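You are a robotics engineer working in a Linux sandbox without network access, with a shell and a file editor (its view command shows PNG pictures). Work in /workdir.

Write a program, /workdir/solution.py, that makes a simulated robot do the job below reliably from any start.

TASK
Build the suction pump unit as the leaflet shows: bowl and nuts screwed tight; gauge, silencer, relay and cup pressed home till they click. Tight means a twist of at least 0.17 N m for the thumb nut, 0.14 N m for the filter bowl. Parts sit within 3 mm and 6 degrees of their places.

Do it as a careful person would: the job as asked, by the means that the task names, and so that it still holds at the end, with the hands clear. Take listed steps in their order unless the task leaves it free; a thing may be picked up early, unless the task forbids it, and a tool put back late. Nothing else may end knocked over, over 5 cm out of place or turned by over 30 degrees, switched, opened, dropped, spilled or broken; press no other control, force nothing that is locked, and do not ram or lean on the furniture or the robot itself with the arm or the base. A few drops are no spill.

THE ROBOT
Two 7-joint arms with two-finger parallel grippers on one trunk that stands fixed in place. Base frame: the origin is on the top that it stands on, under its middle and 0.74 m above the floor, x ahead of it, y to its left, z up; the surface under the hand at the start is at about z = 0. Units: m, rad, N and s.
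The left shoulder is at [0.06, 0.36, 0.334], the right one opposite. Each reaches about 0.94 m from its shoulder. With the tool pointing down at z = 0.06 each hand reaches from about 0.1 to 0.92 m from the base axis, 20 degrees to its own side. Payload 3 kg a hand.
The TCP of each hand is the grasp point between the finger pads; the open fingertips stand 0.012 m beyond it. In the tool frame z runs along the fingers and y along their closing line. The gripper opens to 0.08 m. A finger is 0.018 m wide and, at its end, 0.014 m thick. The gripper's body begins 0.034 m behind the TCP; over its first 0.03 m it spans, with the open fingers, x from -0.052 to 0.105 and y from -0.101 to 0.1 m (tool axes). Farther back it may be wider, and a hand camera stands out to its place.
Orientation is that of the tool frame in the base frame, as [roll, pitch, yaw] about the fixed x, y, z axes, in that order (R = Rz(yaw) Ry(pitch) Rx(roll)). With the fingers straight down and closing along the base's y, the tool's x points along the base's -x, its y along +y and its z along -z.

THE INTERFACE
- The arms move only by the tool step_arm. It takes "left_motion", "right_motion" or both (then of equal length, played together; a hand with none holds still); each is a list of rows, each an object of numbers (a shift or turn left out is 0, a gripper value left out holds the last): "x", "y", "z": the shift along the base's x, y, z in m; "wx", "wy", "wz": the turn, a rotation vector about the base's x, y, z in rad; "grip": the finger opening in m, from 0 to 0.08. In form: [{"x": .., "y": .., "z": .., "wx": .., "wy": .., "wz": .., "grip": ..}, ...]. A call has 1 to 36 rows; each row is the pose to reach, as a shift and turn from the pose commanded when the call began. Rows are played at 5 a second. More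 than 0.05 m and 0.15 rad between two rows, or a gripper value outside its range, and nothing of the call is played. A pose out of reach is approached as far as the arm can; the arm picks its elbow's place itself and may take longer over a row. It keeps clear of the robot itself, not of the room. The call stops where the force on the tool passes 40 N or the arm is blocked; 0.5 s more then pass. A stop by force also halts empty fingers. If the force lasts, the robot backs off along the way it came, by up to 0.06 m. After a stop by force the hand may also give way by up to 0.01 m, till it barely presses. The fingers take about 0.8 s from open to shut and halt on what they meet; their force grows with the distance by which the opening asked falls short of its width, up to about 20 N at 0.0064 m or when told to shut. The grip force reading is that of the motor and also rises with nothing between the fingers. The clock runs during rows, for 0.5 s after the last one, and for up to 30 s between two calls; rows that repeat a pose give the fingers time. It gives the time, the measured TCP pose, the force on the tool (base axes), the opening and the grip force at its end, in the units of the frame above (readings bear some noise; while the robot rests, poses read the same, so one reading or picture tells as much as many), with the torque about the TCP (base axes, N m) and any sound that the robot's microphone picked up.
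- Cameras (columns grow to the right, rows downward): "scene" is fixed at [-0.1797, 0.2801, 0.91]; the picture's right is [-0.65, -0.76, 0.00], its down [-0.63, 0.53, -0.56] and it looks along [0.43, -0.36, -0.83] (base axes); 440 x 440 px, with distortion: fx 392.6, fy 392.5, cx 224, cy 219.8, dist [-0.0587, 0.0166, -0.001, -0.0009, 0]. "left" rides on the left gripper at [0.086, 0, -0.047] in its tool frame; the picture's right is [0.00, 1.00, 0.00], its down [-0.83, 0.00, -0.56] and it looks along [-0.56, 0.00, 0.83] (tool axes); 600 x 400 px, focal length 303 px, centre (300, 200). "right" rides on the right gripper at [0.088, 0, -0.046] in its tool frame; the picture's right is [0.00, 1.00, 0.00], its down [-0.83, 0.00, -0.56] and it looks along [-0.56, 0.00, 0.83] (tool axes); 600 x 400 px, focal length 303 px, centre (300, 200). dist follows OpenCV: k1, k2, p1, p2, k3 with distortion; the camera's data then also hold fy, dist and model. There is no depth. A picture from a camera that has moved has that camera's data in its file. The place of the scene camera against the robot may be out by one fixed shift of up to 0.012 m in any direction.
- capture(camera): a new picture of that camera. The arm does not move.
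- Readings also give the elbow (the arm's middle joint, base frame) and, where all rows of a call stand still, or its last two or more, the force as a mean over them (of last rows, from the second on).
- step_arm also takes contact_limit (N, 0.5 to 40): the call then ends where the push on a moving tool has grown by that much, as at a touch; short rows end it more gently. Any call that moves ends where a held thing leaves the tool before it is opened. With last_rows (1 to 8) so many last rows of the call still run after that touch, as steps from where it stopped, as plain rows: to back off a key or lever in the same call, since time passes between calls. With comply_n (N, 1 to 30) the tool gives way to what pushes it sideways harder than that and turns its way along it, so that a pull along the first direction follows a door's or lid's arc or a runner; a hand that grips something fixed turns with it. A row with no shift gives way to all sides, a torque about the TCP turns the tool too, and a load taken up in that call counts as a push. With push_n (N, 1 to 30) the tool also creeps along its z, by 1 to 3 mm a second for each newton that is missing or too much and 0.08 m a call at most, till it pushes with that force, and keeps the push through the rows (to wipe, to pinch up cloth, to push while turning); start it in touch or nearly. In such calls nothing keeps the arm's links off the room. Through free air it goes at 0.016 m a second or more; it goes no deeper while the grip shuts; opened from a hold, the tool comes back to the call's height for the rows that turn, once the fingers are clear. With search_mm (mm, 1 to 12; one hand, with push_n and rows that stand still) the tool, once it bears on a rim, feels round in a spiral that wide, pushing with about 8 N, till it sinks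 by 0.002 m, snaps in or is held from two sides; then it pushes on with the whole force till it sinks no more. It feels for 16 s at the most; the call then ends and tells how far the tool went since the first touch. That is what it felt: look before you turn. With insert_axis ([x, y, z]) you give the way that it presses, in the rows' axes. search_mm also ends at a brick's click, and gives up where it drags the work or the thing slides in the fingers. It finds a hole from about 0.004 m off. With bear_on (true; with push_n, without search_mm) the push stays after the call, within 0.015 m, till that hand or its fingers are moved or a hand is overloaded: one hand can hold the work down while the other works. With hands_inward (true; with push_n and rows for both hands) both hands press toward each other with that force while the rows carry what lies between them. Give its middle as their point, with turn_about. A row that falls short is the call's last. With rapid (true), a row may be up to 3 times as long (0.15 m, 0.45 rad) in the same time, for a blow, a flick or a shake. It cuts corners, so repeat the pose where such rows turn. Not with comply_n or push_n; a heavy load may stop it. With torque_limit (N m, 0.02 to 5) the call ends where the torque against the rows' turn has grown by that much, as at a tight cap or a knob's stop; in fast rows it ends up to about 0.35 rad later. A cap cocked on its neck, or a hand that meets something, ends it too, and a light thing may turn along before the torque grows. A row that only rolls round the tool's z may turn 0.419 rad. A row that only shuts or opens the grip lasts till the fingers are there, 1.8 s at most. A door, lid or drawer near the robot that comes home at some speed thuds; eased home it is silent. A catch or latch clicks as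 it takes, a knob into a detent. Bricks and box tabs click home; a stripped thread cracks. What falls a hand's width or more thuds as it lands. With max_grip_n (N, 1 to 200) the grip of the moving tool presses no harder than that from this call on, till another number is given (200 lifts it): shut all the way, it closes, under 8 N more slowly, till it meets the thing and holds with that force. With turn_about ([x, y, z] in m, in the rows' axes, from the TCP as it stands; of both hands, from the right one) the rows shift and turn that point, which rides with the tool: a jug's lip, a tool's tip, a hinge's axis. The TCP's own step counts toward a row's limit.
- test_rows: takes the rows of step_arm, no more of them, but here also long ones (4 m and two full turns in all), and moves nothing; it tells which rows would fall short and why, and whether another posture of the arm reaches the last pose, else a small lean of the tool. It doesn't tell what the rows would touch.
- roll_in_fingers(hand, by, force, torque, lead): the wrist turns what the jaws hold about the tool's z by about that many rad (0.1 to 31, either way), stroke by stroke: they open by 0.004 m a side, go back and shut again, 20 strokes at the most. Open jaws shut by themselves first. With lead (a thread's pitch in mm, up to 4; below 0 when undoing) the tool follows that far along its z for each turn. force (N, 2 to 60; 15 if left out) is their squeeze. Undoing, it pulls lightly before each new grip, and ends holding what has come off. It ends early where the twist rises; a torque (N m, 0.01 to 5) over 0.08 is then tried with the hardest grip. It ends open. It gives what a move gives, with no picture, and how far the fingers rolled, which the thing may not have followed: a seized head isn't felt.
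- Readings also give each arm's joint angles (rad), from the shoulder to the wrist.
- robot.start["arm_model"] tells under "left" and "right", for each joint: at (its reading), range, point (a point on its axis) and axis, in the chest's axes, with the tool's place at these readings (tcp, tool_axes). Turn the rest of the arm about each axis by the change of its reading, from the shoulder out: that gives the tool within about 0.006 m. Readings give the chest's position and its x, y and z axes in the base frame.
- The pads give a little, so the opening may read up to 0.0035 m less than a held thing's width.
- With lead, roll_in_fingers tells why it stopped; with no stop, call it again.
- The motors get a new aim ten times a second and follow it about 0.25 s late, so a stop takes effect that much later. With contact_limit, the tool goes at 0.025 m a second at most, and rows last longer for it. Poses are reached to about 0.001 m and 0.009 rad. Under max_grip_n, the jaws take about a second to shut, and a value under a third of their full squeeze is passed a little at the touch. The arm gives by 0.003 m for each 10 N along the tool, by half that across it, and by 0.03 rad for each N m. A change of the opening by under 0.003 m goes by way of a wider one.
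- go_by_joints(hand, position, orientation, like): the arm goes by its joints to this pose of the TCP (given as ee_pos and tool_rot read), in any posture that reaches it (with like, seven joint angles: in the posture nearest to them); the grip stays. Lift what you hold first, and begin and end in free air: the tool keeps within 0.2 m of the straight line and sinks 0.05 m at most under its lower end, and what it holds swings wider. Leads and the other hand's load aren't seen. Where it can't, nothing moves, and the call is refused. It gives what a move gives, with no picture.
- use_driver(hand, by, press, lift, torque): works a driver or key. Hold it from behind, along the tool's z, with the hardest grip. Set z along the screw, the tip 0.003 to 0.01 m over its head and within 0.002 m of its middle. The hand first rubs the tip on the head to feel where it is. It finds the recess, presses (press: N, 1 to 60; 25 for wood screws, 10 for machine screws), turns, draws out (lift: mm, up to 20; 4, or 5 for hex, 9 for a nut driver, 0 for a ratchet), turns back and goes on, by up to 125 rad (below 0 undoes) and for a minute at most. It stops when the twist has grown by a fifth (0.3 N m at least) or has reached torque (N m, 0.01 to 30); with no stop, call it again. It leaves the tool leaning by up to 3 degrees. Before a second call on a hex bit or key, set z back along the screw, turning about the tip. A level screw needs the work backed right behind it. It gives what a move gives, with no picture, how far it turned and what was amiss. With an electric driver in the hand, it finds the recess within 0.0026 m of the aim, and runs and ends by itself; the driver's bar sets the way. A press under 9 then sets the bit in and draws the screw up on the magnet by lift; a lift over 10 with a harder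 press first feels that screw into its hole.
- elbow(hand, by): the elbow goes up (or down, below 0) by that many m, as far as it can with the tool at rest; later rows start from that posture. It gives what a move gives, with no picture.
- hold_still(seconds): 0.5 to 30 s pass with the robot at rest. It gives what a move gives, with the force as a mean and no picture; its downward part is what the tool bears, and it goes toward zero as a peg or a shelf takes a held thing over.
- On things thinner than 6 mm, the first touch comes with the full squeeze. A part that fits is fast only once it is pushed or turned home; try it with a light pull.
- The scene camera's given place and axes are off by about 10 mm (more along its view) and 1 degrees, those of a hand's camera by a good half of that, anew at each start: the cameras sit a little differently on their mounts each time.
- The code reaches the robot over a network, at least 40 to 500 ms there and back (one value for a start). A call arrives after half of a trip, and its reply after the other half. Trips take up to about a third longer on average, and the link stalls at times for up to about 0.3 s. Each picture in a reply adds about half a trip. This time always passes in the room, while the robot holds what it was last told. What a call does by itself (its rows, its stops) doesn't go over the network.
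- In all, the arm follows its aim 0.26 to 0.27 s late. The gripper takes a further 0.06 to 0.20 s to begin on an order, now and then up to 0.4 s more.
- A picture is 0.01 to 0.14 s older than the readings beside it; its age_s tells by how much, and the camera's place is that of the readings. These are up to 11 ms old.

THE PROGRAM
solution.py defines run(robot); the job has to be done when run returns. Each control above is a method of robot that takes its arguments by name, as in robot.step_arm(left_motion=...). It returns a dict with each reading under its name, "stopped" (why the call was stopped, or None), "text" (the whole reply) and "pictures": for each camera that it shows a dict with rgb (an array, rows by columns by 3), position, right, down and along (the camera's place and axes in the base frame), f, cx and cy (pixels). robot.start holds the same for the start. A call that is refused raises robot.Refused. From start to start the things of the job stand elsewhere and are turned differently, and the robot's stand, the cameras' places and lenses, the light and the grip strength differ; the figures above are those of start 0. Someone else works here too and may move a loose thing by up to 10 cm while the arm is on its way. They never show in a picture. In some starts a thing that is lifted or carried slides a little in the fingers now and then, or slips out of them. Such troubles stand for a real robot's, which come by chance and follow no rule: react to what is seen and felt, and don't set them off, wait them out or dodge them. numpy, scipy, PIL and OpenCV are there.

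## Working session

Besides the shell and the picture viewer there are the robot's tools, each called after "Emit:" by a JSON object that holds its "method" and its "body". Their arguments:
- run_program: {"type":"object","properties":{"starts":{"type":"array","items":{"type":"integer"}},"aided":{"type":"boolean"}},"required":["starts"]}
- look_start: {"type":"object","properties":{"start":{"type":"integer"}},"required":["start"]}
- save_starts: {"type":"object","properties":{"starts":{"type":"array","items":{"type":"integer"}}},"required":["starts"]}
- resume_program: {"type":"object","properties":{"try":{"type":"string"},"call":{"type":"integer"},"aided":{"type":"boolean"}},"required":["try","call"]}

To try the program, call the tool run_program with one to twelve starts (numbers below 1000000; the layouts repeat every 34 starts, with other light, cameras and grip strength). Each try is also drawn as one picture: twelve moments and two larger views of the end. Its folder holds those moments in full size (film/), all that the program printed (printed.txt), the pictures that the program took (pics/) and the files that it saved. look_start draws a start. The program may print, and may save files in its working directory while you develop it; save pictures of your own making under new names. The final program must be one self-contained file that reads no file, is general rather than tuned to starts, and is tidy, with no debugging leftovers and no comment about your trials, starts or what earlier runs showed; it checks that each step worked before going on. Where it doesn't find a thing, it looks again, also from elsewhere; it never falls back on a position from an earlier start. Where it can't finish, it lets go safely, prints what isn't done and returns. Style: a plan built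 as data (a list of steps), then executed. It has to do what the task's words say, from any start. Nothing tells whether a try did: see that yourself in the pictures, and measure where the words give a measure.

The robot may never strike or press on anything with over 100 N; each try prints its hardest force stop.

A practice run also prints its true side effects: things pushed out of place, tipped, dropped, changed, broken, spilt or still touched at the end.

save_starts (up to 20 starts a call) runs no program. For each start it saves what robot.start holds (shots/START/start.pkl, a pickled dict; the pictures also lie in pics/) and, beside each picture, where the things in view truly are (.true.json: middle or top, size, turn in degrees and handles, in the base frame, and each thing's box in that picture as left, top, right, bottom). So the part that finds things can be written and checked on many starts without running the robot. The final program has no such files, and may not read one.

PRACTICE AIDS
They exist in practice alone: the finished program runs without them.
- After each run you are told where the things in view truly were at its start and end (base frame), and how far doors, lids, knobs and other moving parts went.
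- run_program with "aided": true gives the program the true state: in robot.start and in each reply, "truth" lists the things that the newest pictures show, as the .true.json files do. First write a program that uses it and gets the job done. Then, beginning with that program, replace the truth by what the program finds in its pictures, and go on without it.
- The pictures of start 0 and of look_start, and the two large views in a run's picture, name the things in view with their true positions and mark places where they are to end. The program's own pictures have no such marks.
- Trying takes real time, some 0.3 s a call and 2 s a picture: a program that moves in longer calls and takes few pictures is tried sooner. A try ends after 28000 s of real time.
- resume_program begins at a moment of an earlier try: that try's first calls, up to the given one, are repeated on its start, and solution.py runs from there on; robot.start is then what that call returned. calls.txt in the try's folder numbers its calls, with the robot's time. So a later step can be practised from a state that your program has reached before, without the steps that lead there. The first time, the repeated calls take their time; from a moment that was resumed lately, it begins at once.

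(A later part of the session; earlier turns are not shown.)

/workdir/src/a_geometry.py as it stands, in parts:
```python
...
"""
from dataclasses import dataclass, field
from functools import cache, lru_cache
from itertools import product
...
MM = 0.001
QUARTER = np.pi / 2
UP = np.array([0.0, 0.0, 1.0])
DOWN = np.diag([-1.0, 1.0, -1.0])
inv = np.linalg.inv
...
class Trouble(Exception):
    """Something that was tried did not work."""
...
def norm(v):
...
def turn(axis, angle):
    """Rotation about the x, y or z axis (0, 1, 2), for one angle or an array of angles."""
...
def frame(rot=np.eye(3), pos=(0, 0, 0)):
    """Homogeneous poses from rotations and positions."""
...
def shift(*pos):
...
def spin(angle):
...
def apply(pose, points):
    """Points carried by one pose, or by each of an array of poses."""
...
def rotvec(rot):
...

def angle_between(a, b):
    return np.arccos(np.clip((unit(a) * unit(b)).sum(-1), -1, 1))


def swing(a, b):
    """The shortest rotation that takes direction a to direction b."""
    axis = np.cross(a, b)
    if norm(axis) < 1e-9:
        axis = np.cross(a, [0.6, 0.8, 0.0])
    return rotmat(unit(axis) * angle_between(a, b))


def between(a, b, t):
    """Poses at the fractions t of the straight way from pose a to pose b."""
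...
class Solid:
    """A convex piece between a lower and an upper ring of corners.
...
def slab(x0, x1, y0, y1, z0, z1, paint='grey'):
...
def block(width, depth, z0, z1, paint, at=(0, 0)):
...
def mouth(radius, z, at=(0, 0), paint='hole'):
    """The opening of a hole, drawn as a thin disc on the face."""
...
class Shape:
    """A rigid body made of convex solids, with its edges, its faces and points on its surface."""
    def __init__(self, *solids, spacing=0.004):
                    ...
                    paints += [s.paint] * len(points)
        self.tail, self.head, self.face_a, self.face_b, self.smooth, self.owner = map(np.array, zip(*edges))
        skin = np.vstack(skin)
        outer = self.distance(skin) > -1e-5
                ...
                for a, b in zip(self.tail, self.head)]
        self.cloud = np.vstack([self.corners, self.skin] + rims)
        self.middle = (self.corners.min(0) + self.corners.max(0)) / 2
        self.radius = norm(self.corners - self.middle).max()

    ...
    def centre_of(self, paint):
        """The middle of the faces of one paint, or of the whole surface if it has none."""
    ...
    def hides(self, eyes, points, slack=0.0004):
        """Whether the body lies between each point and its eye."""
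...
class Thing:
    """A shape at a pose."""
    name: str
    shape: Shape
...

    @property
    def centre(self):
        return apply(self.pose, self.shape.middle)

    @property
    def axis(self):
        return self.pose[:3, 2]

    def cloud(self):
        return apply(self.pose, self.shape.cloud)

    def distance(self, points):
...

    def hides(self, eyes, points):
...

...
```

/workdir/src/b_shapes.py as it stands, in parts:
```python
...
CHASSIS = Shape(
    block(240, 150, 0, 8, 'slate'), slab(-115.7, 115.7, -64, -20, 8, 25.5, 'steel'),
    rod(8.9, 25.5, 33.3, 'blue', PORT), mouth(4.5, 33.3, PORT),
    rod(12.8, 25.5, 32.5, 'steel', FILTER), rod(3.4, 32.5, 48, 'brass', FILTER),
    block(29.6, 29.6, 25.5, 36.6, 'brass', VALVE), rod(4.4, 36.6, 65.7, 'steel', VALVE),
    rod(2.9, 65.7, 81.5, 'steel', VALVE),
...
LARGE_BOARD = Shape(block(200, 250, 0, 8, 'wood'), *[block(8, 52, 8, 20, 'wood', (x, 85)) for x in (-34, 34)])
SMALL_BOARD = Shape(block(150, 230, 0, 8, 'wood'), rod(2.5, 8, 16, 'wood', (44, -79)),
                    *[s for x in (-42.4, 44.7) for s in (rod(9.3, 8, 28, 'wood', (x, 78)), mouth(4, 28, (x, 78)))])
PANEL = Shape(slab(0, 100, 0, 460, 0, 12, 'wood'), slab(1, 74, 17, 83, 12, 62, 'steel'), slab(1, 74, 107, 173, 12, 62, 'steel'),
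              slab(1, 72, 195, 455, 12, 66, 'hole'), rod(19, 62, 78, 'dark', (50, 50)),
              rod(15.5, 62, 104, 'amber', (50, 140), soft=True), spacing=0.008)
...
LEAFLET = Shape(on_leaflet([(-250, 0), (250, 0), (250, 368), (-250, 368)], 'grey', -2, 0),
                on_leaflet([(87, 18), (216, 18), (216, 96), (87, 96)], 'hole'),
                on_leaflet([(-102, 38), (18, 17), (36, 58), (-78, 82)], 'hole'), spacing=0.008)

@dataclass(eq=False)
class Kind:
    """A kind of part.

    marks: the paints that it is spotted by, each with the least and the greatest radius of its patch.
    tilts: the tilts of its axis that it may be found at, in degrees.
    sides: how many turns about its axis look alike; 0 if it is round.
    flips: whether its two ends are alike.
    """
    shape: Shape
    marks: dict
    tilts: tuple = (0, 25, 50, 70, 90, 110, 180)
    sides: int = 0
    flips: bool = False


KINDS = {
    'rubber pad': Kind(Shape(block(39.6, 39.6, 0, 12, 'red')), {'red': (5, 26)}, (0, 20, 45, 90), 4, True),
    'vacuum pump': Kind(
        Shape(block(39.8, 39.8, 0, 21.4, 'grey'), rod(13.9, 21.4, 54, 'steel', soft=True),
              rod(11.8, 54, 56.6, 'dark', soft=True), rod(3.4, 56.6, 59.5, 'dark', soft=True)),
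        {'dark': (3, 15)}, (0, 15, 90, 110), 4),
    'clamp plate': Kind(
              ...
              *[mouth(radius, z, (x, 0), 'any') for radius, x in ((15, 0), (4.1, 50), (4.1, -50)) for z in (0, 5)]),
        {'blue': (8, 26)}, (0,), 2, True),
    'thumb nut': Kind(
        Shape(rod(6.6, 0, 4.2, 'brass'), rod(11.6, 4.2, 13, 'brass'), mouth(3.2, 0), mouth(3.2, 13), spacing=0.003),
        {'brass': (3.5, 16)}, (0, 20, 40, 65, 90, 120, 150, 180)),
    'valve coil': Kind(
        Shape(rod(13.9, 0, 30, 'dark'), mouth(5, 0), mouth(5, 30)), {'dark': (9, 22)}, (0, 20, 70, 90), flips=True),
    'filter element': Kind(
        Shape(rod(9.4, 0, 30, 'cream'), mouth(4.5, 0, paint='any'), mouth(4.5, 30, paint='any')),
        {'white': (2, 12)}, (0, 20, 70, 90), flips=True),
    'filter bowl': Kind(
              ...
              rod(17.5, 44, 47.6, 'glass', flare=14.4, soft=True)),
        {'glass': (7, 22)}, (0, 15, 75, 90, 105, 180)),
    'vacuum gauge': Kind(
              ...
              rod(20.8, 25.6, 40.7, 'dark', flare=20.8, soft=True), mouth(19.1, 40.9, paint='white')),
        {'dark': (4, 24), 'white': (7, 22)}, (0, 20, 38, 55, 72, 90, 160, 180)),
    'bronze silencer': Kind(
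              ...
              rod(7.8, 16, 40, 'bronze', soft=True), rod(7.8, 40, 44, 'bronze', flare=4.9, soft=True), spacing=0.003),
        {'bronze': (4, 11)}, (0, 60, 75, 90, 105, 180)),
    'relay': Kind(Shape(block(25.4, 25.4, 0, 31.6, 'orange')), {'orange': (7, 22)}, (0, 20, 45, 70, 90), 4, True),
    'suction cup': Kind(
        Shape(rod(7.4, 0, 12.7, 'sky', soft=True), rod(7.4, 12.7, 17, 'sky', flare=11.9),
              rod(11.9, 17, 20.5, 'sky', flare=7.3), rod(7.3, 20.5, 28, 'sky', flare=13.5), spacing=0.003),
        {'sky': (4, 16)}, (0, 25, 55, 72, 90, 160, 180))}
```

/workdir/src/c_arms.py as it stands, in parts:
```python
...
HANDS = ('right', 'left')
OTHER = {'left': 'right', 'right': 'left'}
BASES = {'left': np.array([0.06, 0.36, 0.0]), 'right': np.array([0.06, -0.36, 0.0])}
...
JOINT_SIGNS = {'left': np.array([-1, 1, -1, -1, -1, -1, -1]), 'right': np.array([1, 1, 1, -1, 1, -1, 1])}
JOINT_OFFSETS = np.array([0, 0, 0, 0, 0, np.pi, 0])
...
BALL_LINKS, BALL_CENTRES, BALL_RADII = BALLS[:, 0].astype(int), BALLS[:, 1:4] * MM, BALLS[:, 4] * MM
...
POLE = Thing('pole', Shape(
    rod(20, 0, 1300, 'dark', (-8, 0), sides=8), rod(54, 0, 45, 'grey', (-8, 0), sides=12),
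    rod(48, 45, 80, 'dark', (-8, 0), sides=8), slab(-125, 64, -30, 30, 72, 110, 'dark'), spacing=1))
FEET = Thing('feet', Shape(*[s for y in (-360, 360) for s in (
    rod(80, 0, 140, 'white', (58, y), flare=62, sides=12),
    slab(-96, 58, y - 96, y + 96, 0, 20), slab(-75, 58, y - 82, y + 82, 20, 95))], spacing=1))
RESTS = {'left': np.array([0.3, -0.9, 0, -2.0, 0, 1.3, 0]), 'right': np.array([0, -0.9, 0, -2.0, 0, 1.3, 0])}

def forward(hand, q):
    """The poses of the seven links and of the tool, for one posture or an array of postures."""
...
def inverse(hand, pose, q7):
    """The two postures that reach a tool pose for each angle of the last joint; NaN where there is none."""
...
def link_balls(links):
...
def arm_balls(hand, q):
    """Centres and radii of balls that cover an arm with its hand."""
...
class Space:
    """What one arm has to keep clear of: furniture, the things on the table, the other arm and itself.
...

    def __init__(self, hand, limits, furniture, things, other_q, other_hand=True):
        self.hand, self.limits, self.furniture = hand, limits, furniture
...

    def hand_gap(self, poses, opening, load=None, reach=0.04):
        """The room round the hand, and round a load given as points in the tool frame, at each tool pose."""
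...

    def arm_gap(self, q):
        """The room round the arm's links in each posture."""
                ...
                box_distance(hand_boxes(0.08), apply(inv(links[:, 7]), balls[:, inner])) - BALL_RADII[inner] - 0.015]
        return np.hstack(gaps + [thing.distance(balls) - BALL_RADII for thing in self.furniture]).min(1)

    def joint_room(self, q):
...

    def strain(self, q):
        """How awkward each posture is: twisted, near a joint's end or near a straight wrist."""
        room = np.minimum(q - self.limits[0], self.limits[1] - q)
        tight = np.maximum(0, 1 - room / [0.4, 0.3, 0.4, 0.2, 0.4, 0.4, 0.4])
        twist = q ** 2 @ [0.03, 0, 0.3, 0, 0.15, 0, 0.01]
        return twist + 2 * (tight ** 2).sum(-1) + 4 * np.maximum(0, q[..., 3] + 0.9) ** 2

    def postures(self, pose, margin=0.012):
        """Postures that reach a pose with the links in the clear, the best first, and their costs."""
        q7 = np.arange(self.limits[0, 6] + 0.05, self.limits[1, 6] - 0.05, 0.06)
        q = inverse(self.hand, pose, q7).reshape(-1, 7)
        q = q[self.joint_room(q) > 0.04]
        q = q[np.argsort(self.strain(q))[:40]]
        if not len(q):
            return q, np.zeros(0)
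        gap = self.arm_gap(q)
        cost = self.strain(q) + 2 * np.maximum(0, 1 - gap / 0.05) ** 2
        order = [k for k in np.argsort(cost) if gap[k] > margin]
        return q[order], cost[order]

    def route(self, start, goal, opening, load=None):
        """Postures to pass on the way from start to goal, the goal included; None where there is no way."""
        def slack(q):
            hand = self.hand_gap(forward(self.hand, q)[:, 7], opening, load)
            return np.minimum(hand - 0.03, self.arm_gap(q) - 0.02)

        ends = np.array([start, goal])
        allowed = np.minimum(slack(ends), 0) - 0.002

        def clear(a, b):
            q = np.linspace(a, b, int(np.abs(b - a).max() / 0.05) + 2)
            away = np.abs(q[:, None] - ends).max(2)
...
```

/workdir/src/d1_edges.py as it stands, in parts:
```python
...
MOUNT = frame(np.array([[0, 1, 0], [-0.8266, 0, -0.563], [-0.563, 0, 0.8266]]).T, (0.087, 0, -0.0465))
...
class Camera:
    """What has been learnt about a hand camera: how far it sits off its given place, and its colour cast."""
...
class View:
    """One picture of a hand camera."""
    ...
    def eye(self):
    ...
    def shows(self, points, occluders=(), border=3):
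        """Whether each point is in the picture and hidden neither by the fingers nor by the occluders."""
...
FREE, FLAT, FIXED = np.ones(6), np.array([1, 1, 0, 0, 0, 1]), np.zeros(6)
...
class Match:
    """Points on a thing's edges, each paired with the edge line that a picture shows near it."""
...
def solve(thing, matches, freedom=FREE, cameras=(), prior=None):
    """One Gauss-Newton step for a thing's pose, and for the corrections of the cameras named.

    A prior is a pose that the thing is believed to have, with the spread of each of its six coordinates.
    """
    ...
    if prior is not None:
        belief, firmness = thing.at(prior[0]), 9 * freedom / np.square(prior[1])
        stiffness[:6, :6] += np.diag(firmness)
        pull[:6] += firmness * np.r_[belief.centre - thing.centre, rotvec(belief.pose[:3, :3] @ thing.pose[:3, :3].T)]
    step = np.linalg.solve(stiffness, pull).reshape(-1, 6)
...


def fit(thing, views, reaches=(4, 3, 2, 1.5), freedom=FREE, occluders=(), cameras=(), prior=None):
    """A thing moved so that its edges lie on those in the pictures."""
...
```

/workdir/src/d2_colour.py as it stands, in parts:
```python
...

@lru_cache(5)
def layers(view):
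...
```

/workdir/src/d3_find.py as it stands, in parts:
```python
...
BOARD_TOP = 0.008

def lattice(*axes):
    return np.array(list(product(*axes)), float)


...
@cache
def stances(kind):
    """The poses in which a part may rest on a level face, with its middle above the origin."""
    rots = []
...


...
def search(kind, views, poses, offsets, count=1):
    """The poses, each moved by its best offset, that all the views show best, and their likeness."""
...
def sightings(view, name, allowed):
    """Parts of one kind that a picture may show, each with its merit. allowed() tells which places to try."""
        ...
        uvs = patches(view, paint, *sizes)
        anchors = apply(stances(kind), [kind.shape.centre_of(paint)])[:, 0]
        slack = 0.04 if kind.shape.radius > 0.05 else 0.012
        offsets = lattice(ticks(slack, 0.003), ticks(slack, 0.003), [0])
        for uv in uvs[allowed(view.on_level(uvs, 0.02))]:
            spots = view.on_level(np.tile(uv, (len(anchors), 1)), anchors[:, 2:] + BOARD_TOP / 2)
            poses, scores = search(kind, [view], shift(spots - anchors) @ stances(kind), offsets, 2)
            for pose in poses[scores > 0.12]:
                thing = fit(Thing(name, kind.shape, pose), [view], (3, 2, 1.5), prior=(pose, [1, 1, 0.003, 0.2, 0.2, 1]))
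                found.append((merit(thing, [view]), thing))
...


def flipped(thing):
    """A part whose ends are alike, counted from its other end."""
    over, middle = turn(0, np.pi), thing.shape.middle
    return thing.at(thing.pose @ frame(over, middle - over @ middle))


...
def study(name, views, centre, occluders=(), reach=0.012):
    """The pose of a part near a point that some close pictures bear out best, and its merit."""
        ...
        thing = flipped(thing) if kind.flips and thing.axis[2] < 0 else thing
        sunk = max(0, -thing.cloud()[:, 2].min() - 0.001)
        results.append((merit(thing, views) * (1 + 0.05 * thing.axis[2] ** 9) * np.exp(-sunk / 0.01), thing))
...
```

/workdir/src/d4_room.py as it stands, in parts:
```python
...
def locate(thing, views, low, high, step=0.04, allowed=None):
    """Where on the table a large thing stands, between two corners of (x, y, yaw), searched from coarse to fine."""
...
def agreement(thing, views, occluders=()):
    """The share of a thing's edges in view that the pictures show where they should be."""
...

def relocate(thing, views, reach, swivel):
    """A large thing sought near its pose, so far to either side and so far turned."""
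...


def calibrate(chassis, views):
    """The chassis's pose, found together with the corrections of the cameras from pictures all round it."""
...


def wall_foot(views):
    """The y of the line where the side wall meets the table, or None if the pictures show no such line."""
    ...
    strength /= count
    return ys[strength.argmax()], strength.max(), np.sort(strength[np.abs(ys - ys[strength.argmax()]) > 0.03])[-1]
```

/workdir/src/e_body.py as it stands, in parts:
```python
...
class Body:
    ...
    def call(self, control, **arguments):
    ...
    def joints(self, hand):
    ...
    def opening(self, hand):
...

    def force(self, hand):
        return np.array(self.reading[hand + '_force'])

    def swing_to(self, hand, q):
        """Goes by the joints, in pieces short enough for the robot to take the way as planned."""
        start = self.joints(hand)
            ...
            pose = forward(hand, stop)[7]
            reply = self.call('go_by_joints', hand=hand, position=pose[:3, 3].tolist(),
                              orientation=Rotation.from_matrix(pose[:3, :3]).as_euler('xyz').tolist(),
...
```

```bash
cd /workdir; cp -r src src_old1; python3 - <<'E'
import re
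def sub(f,a,b,n=1):
    s=open(f).read();assert a in s,(f,a);open(f,'w').write(s.replace(a,b,n))
f='src/a_geometry.py'
sub(f,"from dataclasses import dataclass, field\n","from collections import Counter\nfrom dataclasses import dataclass, field\n")
sub(f,"""        self.cloud = np.vstack([self.corners, self.skin] + rims)
""","""        cloud = np.vstack([self.corners, self.skin] + rims)
        self.cloud = cloud[np.unique(np.rint(cloud * 4 / spacing), axis=0, return_index=True)[1]]
""")
sub(f,'''def swing(a, b):''','''def about(point, rot):
    """A rotation, or an array of them, about a point."""
    return frame(rot, point) @ shift(-np.asarray(point))


def lattice(*axes):
    return np.array(list(product(*axes)), float)


def ticks(reach, step):
    return np.arange(-round(reach / step), round(reach / step) + 1) * step


def swing(a, b):''')
sub(f,'''    def cloud(self):
        return apply(self.pose, self.shape.cloud)
''','''    @property
    def bottom(self):
        return apply(self.pose, self.shape.corners)[:, 2].min()

    def cloud(self):
        return apply(self.pose, self.shape.cloud)
''')
f='src/d3_find.py'
s=open(f).read();a=s.index('def lattice');b=s.index('@cache\ndef stances');open(f,'w').write(s[:a]+s[b:])
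sub(f,"""    over, middle = turn(0, np.pi), thing.shape.middle
    return thing.at(thing.pose @ frame(over, middle - over @ middle))""","""    return thing.at(thing.pose @ about(thing.shape.middle, turn(0, np.pi)))""")
sub(f,"-thing.cloud()[:, 2].min() - 0.001","-thing.bottom - 0.001")
f='src/b_shapes.py'
sub(f,'''    marks: the paints that it is spotted by, each with the least and the greatest radius of its patch.
''','''    marks: the paints that it is spotted by, each with the least and the greatest radius of its patch.
    holds: where the fingers may close on it, the best first: height, width and, if any, spin in degrees.
''')
sub(f,"    marks: dict\n","    marks: dict\n    holds: list\n")
sub(f,"""    'rubber pad': Kind(Shape(block(39.6, 39.6, 0, 12, 'red')), {'red': (5, 26)}, (0, 20, 45, 90), 4, True),""",
"""    'rubber pad': Kind(
        Shape(block(39.6, 39.6, 0, 12, 'red')), {'red': (5, 26)}, [(6.5, 39.6)], (0, 20, 45, 90), 4, True),""")
sub(f,"{'dark': (3, 15)}, ","{'dark': (3, 15)}, [(43, 27.8), (43, 27.8, 30), (43, 27.8, 60), (10, 39.8)], ")
sub(f,"{'blue': (8, 26)}, ","{'blue': (8, 26)}, [(2.5, 45.6)], ")
sub(f,"{'brass': (3.5, 16)}, ","{'brass': (3.5, 16)}, [(8.6, 23.2)], ")
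sub(f,"""mouth(5, 30)), {'dark': (9, 22)}, (0, 20, 70, 90), flips=True),""","""mouth(5, 30)),
        {'dark': (9, 22)}, [(19, 27.8), (25, 27.8), (6, 27.8)], (0, 20, 70, 90), flips=True),""")
sub(f,"{'white': (2, 12)}, ","{'white': (2, 12)}, [(19, 18.8), (25, 18.8), (6, 18.8)], ")
sub(f,"{'glass': (7, 22)}, ","{'glass': (7, 22)}, [(34, 35), (22, 35), (9, 35.5)], ")
sub(f,"{'dark': (4, 24), 'white': (7, 22)}, ","{'dark': (4, 24), 'white': (7, 22)}, [(33, 41.6), (5, 7.4)], ")
sub(f,"{'bronze': (4, 11)}, ","{'bronze': (4, 11)}, [(30, 15.6), (36, 15.6), (19, 15.6), (14, 15.6)], ")
sub(f,"""    'relay': Kind(Shape(block(25.4, 25.4, 0, 31.6, 'orange')), {'orange': (7, 22)}, (0, 20, 45, 70, 90), 4, True),""",
"""    'relay': Kind(
        Shape(block(25.4, 25.4, 0, 31.6, 'orange')),
        {'orange': (7, 22)}, [(21, 25.4), (26, 25.4), (6, 25.4)], (0, 20, 45, 70, 90), 4, True),""")
sub(f,"{'sky': (4, 16)}, ","{'sky': (4, 16)}, [(24, 27), (3, 14.8)], ")
sub(f,'''

@dataclass(eq=False)
class Kind:''','''LEAFLET_STAND = Shape(Solid(slab(-252, 252, -109, 112, 0, 0).lower, slab(-252, 252, 92, 112, 0, 312).upper, 'grey'),
                      spacing=1)


@dataclass(eq=False)
class Kind:''')
f='src/d1_edges.py'
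sub(f,"""    A prior is a pose that the thing is believed to have, with the spread of each of its six coordinates.""",
"""    A prior is a pose that the thing is believed to have, the spread of its six coordinates, and their axes.""")
sub(f,"""        belief, firmness = thing.at(prior[0]), 9 * freedom / np.square(prior[1])
        stiffness[:6, :6] += np.diag(firmness)
        pull[:6] += firmness * np.r_""","""        belief, axes = thing.at(prior[0]), np.kron(np.eye(2), prior[2])
        firmness = axes @ np.diag(9 * freedom / np.square(prior[1])) @ axes.T
        stiffness[:6, :6] += firmness
        pull[:6] += firmness @ np.r_""")
sub('src/d3_find.py',"""                thing = fit(Thing(name, kind.shape, pose), [view], (3, 2, 1.5), prior=(pose, [1, 1, 0.003, 0.2, 0.2, 1]))""",
"""                resting = pose, [1, 1, 0.003, 0.2, 0.2, 1], np.eye(3)
                thing = fit(Thing(name, kind.shape, pose), [view], (3, 2, 1.5), prior=resting)""")
sub('src/d3_find.py',"""        anchors = apply(stances(kind), [kind.shape.centre_of(paint)])[:, 0]
""","""        poses = shift(0, 0, kind.perch * MM + BOARD_TOP / 2) @ stances(kind)
        anchors = apply(poses, [kind.shape.centre_of(paint)])[:, 0]
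""")
sub('src/d3_find.py',"""anchors[:, 2:] + BOARD_TOP / 2)
            poses, scores = search(kind, [view], shift(spots - anchors) @ stances(kind), offsets, 2)
            for pose in poses[scores > 0.12]:""","""anchors[:, 2:])
            best, scores = search(kind, [view], shift(spots - anchors) @ poses, offsets, 2)
            for pose in best[scores > 0.12]:""")
sub('src/b_shapes.py',"""    flips: whether its two ends are alike.
""","""    flips: whether its two ends are alike.
    perch: how far above the boards it is kept.
""")
sub('src/b_shapes.py',"    flips: bool = False\n","    flips: bool = False\n    perch: float = 0\n")
sub('src/b_shapes.py',"(0,), 2, True),","(0,), 2, True, 16),")
sub('src/d2_colour.py',"@lru_cache(5)","@lru_cache(7)")
f='src/c_arms.py'
sub(f,"RESTS = {'left': np.array([0.3, -0.9, 0, -2.0, 0, 1.3, 0]), 'right': np.array([0, -0.9, 0, -2.0, 0, 1.3, 0])}",
"""RESTS = {hand: np.array([[swivel, -0.6, 0, -2.0, 0, 1.5, 0], [swivel, -0.5, 0, -2.2, 0, 1.7, 0]])
         for hand, swivel in (('left', 0.6), ('right', 0.0))}""")
s=open(f).read()
a=s.index("    def __init__(self, hand, limits, furniture");b=s.index("    def hand_gap")
s=s[:a]+'''    def __init__(self, hand, limits, furniture, things, other_q, shunned=()):
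        self.hand, self.limits, self.furniture, self.shunned = hand, limits, furniture, shunned
        self.points = np.vstack([t.cloud() for t in things] + [np.full((1, 3), 9.0)]).astype(np.float32)
        self.points = self.points[self.points[:, 2] > 0.002]
        self.tree = cKDTree(self.points, balanced_tree=False)
        self.balls, self.radii = arm_balls(OTHER[hand], other_q)

'''+s[b:]
s=s.replace("[thing.distance(balls) - BALL_RADII for thing in self.furniture]).min(1)","[t.distance(balls[:, free]) - BALL_RADII[free] for t in self.furniture]).min(1)")
a=s.index("    def strain(self");b=s.index("    def route(")
s=s[:a]+'''    def strain(self, q):
        """How awkward each posture is: twisted, folded, stretched, near a joint's end or like one that was refused."""
        room = np.minimum(q - self.limits[0], self.limits[1] - q)
        tight = np.maximum(0, 1 - room / [0.4, 0.3, 0.4, 0.3, 0.4, 0.4, 0.4])
        twist = q ** 2 @ [0.03, 0, 0.3, 0, 0.15, 0, 0.01]
        refused = sum(5.0 * (np.abs(q - other).max(-1) < 0.3) for other in self.shunned)
        return twist + 2 * (tight ** 2).sum(-1) + 4 * np.maximum(0, q[..., 3] + 0.9) ** 2 + refused

    def solutions(self, poses, step=0.1):
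        """All postures within the joints' range that reach some tool poses, each with its pose's index."""
        q7 = np.arange(self.limits[0, 6] + 0.05, self.limits[1, 6] - 0.05, step)
        q = inverse(self.hand, poses[:, None], q7).reshape(len(poses), 4 * len(q7), 7)
        which, k = np.nonzero(self.joint_room(q) > 0.04)
        return which, q[which, k]

    def choices(self, which, q, costs, margin=0.012):
        """The cheapest postures with the links in the clear, all unlike each other: cost, pose's index, posture."""
        costs, found, kept = costs + self.strain(q), [], []
        order = np.argsort(costs)[:min(400, np.isfinite(costs).sum())]
        for at in range(0, len(order), 50):
            part = order[at:at + 50]
            found += [(costs[k] + 2 * max(0, 1 - gap / 0.05) ** 2, which[k], q[k])
                      for k, gap in zip(part, self.arm_gap(q[part])) if gap > margin]
            if len(found) > 40:
                break
        for choice in sorted(found, key=first):
            if all(np.abs(choice[2] - other[2]).max() > 0.22 for other in kept):
                kept.append(choice)
        return kept

'''+s[b:]
open(f,'w').write(s)
f='src/d4_room.py'
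s=open(f).read()
a=s.index("def relocate")
s=s[:a]+'''def either_way(thing, views, occluders=()):
    """A large thing fitted to the pictures as it stands and turned by half a turn, whichever agrees better."""
    options = [fit(thing.at(thing.pose @ spin(angle)), views, (6, 4, 3, 2), FLAT, occluders) for angle in (0, np.pi)]
    return max(options, key=lambda option: agreement(option, views, occluders))


'''+s[a:]
s=s.replace('''    return ys[strength.argmax()], strength.max(), np.sort(strength[np.abs(ys - ys[strength.argmax()]) > 0.03])[-1]''','''    return ys[strength.argmax()] if strength.max() > 0.005 else None''')
open(f,'w').write(s)
f='src/e_body.py'
s=open(f).read()
s=s.replace('''    def force(self, hand):
        return np.array(self.reading[hand + '_force'])

''','''    def heard_click(self):
        return any(sound in str(self.reading.get('heard')) for sound in ('click', 'snap'))

    def grip(self, hand, opening):
        self.call('step_arm', **{hand + '_motion': [{'grip': float(np.clip(opening, 0, 0.08))}]})

    def glide(self, hand, pose, pace=0.02, **options):
        """Moves the tool straight to a pose, by so many metres a row. Tells whether it got there without a stop."""
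        start = self.pose(hand)
        way = np.r_[pose[:3, 3] - start[:3, 3], rotvec(pose[:3, :3] @ start[:3, :3].T)]
        count = min(36, int(max(norm(way[:3]) / pace, norm(way[3:]) / 0.1)) + 1)
        rows = [dict(zip(('x', 'y', 'z', 'wx', 'wy', 'wz'), (way * (k + 1) / count).tolist())) for k in range(count)]
        reply = self.call('step_arm', **{hand + '_motion': rows}, **options)
        return not reply['stopped'] and norm(self.pose(hand)[:3, 3] - pose[:3, 3]) < 0.005

    def settle(self, hand, pose, point):
        """Trims the tool's pose until a point that rides with it stands right above or below its goal."""
        for _ in range(4):
            if norm((apply(self.pose(hand), point) - apply(pose, point))[:2]) < 0.0003:
                return
            self.glide(hand, between(self.pose(hand), pose, [0.6])[0])

''')
open(f,'w').write(s)
E
cat > src/f_bench.py <<'E'
# ---------------------------------------------------------------- what is known about the bench

HEADINGS = np.arange(12) * np.pi / 6
SURE = 0.25


def fence(*solids):
    return Thing('fence', Shape(*solids, spacing=1))


# Routes keep above LOW_ZONE. Until the room has been measured, they also keep out of the zones where it might be.
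LOW_ZONE = fence(slab(-200, 800, -1400, 700, 0, 50))
UNKNOWN_ZONES = fence(
    slab(-200, 800, -1400, 700, 0, 110), slab(700, 900, -1400, 900, 0, 1500),
    Solid(slab(450, 900, -1400, 400, 0, 0).lower, slab(650, 900, -1400, 400, 0, 320).upper, 'grey'))


def overlap(a, b):
    return min(a.distance(b.centre), b.distance(a.centre)) < 0.003


def behind_balls(eye, points, balls, radii):
    """Whether any of some balls lies between an eye and each point."""
    rays = points - eye
    along = np.clip(rays @ (balls - eye).T / (rays * rays).sum(1)[:, None], 0, 1)
    return (norm(eye + along[..., None] * rays[:, None] - balls) < radii).any(1)


class Bench:
    """The room and the work as the cameras have shown them, and the ways to move and look among them."""

    def __init__(self, body, wanted):
        self.body, self.wanted = body, Counter(wanted)
        self.cameras = {hand: Camera(hand) for hand in HANDS}
        self.shunned = {hand: [] for hand in HANDS}
        self.wall, self.furniture, self.screens = -0.52, [UNKNOWN_ZONES], [FEET, POLE]
        self.chassis, self.boards, self.fitted = None, [], []
        self.leads, self.last_seen = {}, {}

    # ---- the model

    def loose(self):
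        """The likeliest reading of the leads: no two parts in one place, and no more of a kind than are wanted."""
        kept = []
        for lead in sorted(self.leads, key=self.leads.get, reverse=True):
            if sum(k.name == lead.name for k in kept) < self.wanted[lead.name] and not any(overlap(lead, k) for k in kept):
                kept.append(lead)
        return kept

    def unit(self):
        """The chassis and the parts fitted to it."""
        return [self.chassis] + [t.at(self.chassis.pose @ t.pose) for t in self.fitted] if self.chassis else []

    def things(self, without=None):
        return [t for t in self.unit() + self.boards + self.loose() if t is not without]

    def space(self, hand, things, other_q=None, transit=False):
        walls = [fence(slab(-1000, 1000, -2000, self.wall / MM, 0, 1500))] + self.furniture + [LOW_ZONE] * transit
        other_q = RESTS[OTHER[hand]][0] if other_q is None else other_q
        return Space(hand, self.body.limits[hand], walls, things, other_q, self.shunned[hand])

    def forget(self, thing):
        self.leads = {lead: score for lead, score in self.leads.items() if not overlap(lead, thing)}

    # ---- moving

    def travel(self, hand, postures, load=None):
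        """Takes an arm through free air to the first of some postures that it can get to, and tells which."""
        space = self.space(hand, self.things(), self.body.joints(OTHER[hand]), transit=True)
        for k, q in enumerate(postures[:5]):
            way = space.route(self.body.joints(hand), q, self.body.opening(hand), load)
            for stop in way or ():
                if not self.body.swing_to(hand, stop):
                    self.shunned[hand].append(stop)
                    break
            else:
                if way:
                    return k
        raise Trouble(f'the {hand} arm found no way')

    def park(self, hand):
        if np.abs(self.body.joints(hand) - RESTS[hand])[:, :6].max(1).min() > 0.1:
            self.travel(hand, RESTS[hand])

    # ---- looking

    def snap(self, hand):
        picture = self.body.call('capture', camera=hand)['pictures'][hand]
        return View(picture, self.cameras[hand], self.body.opening(hand))

    def look(self, target, distance, tilt, hands=None, headings=HEADINGS, unlike=(), cover=None):
        """A picture of a point from about that far off and that far from plumb, or None if no camera gets there.

        It is taken from another side than the views in unlike, and shows as many of the points in cover as it can.
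        """
        target = np.asarray(target, float)
        reach, heading, pitch, lean = lattice(distance * np.array([1, 1.25, 1.55]), headings,
                                              tilt + np.array([0, -0.25, 0.25, 0.5]), (0, 0.4, -0.4)).T
        rots = turn(2, heading) @ turn(0, lean) @ turn(1, np.arccos(MOUNT[2, 2]) - pitch) @ DOWN
        tools = frame(rots, target - reach[:, None] * (rots @ MOUNT[:3, 2]) - rots @ MOUNT[:3, 3])
        eyes = tools @ MOUNT
        costs = 2 * np.abs(angle_between(-eyes[:, :3, 2], UP) - tilt) + 8 * (reach - distance)
        for view in unlike:
            costs += 3 * np.maximum(0, 0.9 - angle_between(eyes[:, :3, 2], view.pose[:3, 2]))
            costs += np.maximum(0, 1.2 - angle_between(eyes[:, :3, 0], view.pose[:3, 0]))
        if cover is not None:
            local = apply(inv(eyes), cover[norm(cover - target) < 0.35])
            costs -= 3 * (np.abs(local[..., :2]) < local[..., 2:] * [0.8, 0.5]).all(-1).mean(1)
        near = [t for t in self.things() if t.distance(target) > 0.008]
        for thing, offset in product(self.screens + near, ((0.012, 0, 0), (-0.012, 0, 0), (0, 0.012, 0), (0, -0.012, 0))):
            costs += thing.hides(eyes[:, :3, 3], np.tile(target + offset, (len(eyes), 1)))
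        for hand in hands or sorted(HANDS, key=lambda h: norm(BASES[h] - target) + 0.1 * (h == 'left')):
            space = self.space(hand, self.things(), transit=True)
            usable = np.flatnonzero(space.hand_gap(tools, 0.08) > 0.02)
            usable = usable[np.argsort(costs[usable])[:150]]
            which, q = space.solutions(tools[usable], 0.2)
            prices = costs[usable][which] + 0.3 * np.abs(q - self.body.joints(hand)).max(1)
            postures = [q for _, k, q in space.choices(which, q, prices, 0.02)
                        if not self.behind_arm(hand, q, eyes[usable[k], :3, 3], target[None])[0]]
            try:
                if postures:
                    self.park(OTHER[hand])
                    self.travel(hand, postures)
                    return self.snap(hand)
            except Trouble:
                continue
        return None

    @staticmethod
    def behind_arm(hand, q, eye, points):
        upper = BALL_LINKS <= 4
        return behind_balls(eye, points, link_balls(forward(hand, q))[upper], BALL_RADII[upper])

    def look_round(self, target, distance, count, hands=None):
        """Up to so many pictures of a point, from different sides."""
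        views = []
        while len(views) < count and (view := self.look(target, distance, 0.58, hands, unlike=views)):
            views.append(view)
        return views

    def sweep(self, distance, tilt, least, near=None):
        """Pictures that cover the table, those near a point first, till no patch of so many unseen spots is left."""
        unseen = lattice(np.arange(-0.02, 0.6, 0.025), np.arange(self.wall + 0.02, 0.36, 0.025), [0.02])
        unseen = unseen[np.min([t.distance(unseen) for t in self.screens], 0) > 0.012]
        while len(unseen):
            crowd = (norm(unseen[:, None] - unseen) < 0.6 * distance).sum(1)
            if crowd.max() < least:
                return
            target = unseen[(crowd / (1 if near is None else 0.03 + norm(unseen - near))).argmax()]
            view, done = self.look(target, distance, tilt, cover=unseen), norm(unseen - target) < 0.06
            if view:
                seen = view.shows(unseen, self.screens, 30) & (norm(unseen - view.eye) < 1.4 * distance)
                for hand in HANDS:
                    seen &= ~self.behind_arm(hand, self.body.joints(hand), view.eye, unseen)
                done |= seen
                yield view
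            unseen = unseen[~done]

    # ---- getting to know the bench

    def survey(self):
        """Finds the room, the chassis, the boards and the parts, and calibrates the cameras on the chassis."""
        self.park('left')
        walls = [self.look((0.3, -0.6, 0), 0.45, 0.75, ['right'], [-QUARTER])]
        if walls[0] is None:
            raise Trouble('the side wall could not be looked at')
        self.wall = (wall_foot(walls) or self.wall - 0.025) + 0.025
        fronts = [view for y, hand in ((self.wall + 0.42, 'right'), (self.wall + 0.85, 'left'))
                  if (view := self.look((0.5, y, 0), 0.42, 0.55, [hand, OTHER[hand]], [0, 0.4, -0.4]))]
        overviews = list(self.sweep(0.34, 0, 12))
        self.find_chassis(overviews)
        self.wall = wall_foot(walls + overviews) or self.wall
        leaflet, panel = (fit(locate(Thing(name, shape), fronts, *box), fronts + overviews, (4, 3, 2), FLAT)
                          for name, shape, *box in (
                              ('leaflet', LEAFLET, (0.52, self.wall + 0.2, -1.85), (0.76, self.wall + 0.8, -1.3)),
                              ('panel', PANEL, (0.35, self.wall + 0.6, 0), (0.6, self.wall + 1.0, 0), 0.02)))
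        if min(agreement(leaflet, fronts), agreement(panel, fronts)) < 0.25:
            raise Trouble('the leaflet and the switch panel were not made out')
        stand = Thing('stand', LEAFLET_STAND, leaflet.pose)
        back = max(0.7, apply(stand.pose, stand.shape.corners)[:, 0].max())
        self.furniture = [stand, panel, fence(slab(back / MM, 1200, -1400, 900, 0, 1500))]
        self.screens = self.screens + [stand, panel]
        self.find_boards(overviews)
        for view in overviews:
            self.notice(view, KINDS)

    def find_chassis(self, views):
        rough = locate(Thing('chassis', CHASSIS), views, (0.1, self.wall + 0.1, -np.pi), (0.5, 0.25, np.pi))
        self.chassis = rough
        close = [view for hand in HANDS for view in self.look_round(rough.centre - 0.02 * UP, 0.23, 4, [hand])]
        if not close:
            raise Trouble('the chassis could not be looked at')
        options = [rough.at(rough.pose @ spin(angle)) for angle in (0, np.pi)]
        self.chassis = calibrate(options, close)
        if agreement(self.chassis, close) < 0.35:
            raise Trouble('the chassis was not made out')

    def find_boards(self, views):
        for _ in range(2):
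            taken = [self.chassis] + self.boards
            rough = locate(Thing('board', SMALL_BOARD), views, (0.1, self.wall + 0.05, 0), (0.5, 0.3, np.pi),
                           allowed=lambda spots: np.min([t.distance(spots) for t in taken], 0) > 0.05)
            options = [either_way(relocate(Thing('board', shape, rough.pose @ spin(angle)), views, 0.045, 0.15), views)
                       for shape, angle in product((SMALL_BOARD, LARGE_BOARD), (0, QUARTER))]
            self.boards.append(max(options, key=lambda board: agreement(board, views)))

    # ---- finding the parts

    def notice(self, view, names, on_unit=False):
        """Notes the parts of some kinds that a picture seems to show."""
        solid = self.screens + ([] if on_unit else [self.chassis])

        def allowed(spots):
            inside = (spots[:, 0] > -0.1) & (spots[:, 0] < 0.7) & (spots[:, 1] > self.wall) & (spots[:, 1] < 0.5)
            seen = view.shows(spots, self.screens)
            return inside & seen & (np.min([t.distance(spots * [1, 1, 0.2]) for t in solid], 0) > 0)

        for name in names:
            for score, thing in sightings(view, name, allowed):
                rivals = [lead for lead in self.leads if lead.name == name and overlap(lead, thing)]
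                if score > max([0.2] + [self.leads[lead] for lead in rivals]) and not self.in_unit(thing):
                    self.leads = {lead: s for lead, s in self.leads.items() if lead not in rivals} | {thing: score}

    def in_unit(self, thing):
        """Whether a supposed part is really a piece of the chassis or one of the parts fitted to it."""
        return any(t.distance(thing.centre) < (0.015 if t.name == thing.name else 0) for t in self.unit())

    def missing(self):
        return list(self.wanted - Counter(lead.name for lead in self.loose()))

    def examine(self, lead):
        """Looks closely at a lead from two sides, and corrects or drops it and the leads round it."""
        views = self.look_round(lead.centre, 0.16, 2)
        self.last_seen[lead.name] = lead.centre
        if len(views) < 2:
            del self.leads[lead]
            return []
        self.boards = [either_way(b, views, self.things(b)) if b.distance(lead.centre) < 0.06 else b for b in self.boards]
        studied = []
        for old in [t for t in self.leads if norm(t.centre - lead.centre) < 0.13]:
            occluders = self.screens + [t for t in self.things() if t.name in KINDS and not overlap(t, old)] + [self.chassis]
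            if old is lead or all(view.shows(old.centre[None], occluders, 35)[0] for view in views):
                del self.leads[old]
                score, thing = study(old.name, views, old.centre, occluders)
                if score > SURE:
                    self.leads[thing] = score + 0.15
                    studied += [thing] * (old is lead)
        for view in views:
            self.notice(view, set(self.missing() + [lead.name] * (not studied)))
        return studied

    def follow_leads(self, name):
        for _ in range(6):
            leads = [t for t in self.loose() if t.name == name] or [t for t in self.leads if t.name == name]
            if not leads:
                return None
            for thing in self.examine(max(leads, key=self.leads.get)):
                if thing in self.loose():
                    return thing
                self.leads.pop(thing, None)
        return None

    def find(self, name):
        """A loose part of a kind, seen closely just now. If no lead is borne out, the table is searched again."""
        if thing := self.follow_leads(name):
            return thing
        for distance, tilt in ((0.28, 0.1), (0.24, 0.55)):
            for view in self.sweep(distance, tilt, 1, self.last_seen.get(name)):
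                self.notice(view, set(self.missing() + [name]), on_unit=True)
                if thing := self.follow_leads(name):
                    return thing
        raise Trouble(f'no {name} was found')

    def refit_chassis(self, view, occluders=()):
        """Corrects the chassis's pose from a close picture, and tells how far that moved it."""
        old, occluders = self.chassis, [*occluders, *self.unit()[1:]]
        new = fit(old, [view], (3, 2, 1.5), FLAT, occluders)
        if agreement(new, [view], occluders) < 0.45:
            sought = [fit(relocate(old, [view], *span), [view], (5, 3, 2, 1.5), FLAT, occluders)
                      for span in ((0.015, 0.1), (0.1, 0.4))]
            new = max([new] + sought, key=lambda option: agreement(option, [view], occluders))
        if agreement(new, [view], occluders) < 0.25:
            raise Trouble('the chassis is not where it was')
        self.chassis = new
        return norm(new.cloud() - old.cloud()).max()
E
python3 - <<'E'
def sub(f,a,b,n=1):
    s=open(f).read();assert a in s,(f,a);open(f,'w').write(s.replace(a,b,n))
f='/workdir/src/d4_room.py'
s=open(f).read();a=s.index('def calibrate');b=s.index('def wall_foot')
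s=s[:a]+'''def calibrate(guesses, views):
    """The chassis's pose, found together with the corrections of the cameras from pictures all round it."""
    def alone(guess, view):
        thing = fit(relocate(guess, [view], 0.036, 0.12), [view], (8, 6, 5, 4, 3, 2, 2))
        return agreement(thing, [view]), thing

    chassis = max(guesses, key=lambda guess: sum(alone(guess, view)[0] for view in views[:2]))
    cameras = list({view.camera: None for view in views})
    matches = [Match(view, thing, 2) for view in views for score, thing in [alone(chassis, view)] if score > 0.4]
    for reach in (50, 50, 20, 10, 5, 2):
        for match in matches:
            match.reach = reach
        chassis = solve(chassis, matches, FLAT, cameras)
    return fit(chassis, views, (3, 2, 2, 1.5), FLAT, cameras=cameras)


'''+s[b:]
open(f,'w').write(s)
f='/workdir/src/e_body.py'
sub(f,'''        """Goes by the joints, in pieces short enough for the robot to take the way as planned."""''','''        """Goes by the joints, in pieces short enough for the robot to keep to the way. Tells whether it agreed."""''')
s=open(f).read();a=s.index("            reply = self.call('go_by_joints'")
s=s[:a]+'''            try:
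                reply = self.call('go_by_joints', hand=hand, position=pose[:3, 3].tolist(), orientation=euler(pose),
                                  like=((stop - JOINT_OFFSETS) * JOINT_SIGNS[hand]).tolist())
            except Trouble:
                return False
            if reply['stopped']:
                raise Trouble(reply['stopped'])
        return True


'''
open(f,'w').write(s)
sub('/workdir/src/a_geometry.py','def angle_between','''def euler(pose):
    """Roll, pitch and yaw about the fixed axes."""
    yaw = np.arctan2(pose[1, 0], pose[0, 0])
    rest = turn(2, -yaw) @ pose[:3, :3]
    return [float(np.arctan2(-rest[1, 2], rest[1, 1])), float(np.arctan2(-rest[2, 0], rest[0, 0])), float(yaw)]


def angle_between''')
E
```

```text
(no output)
```

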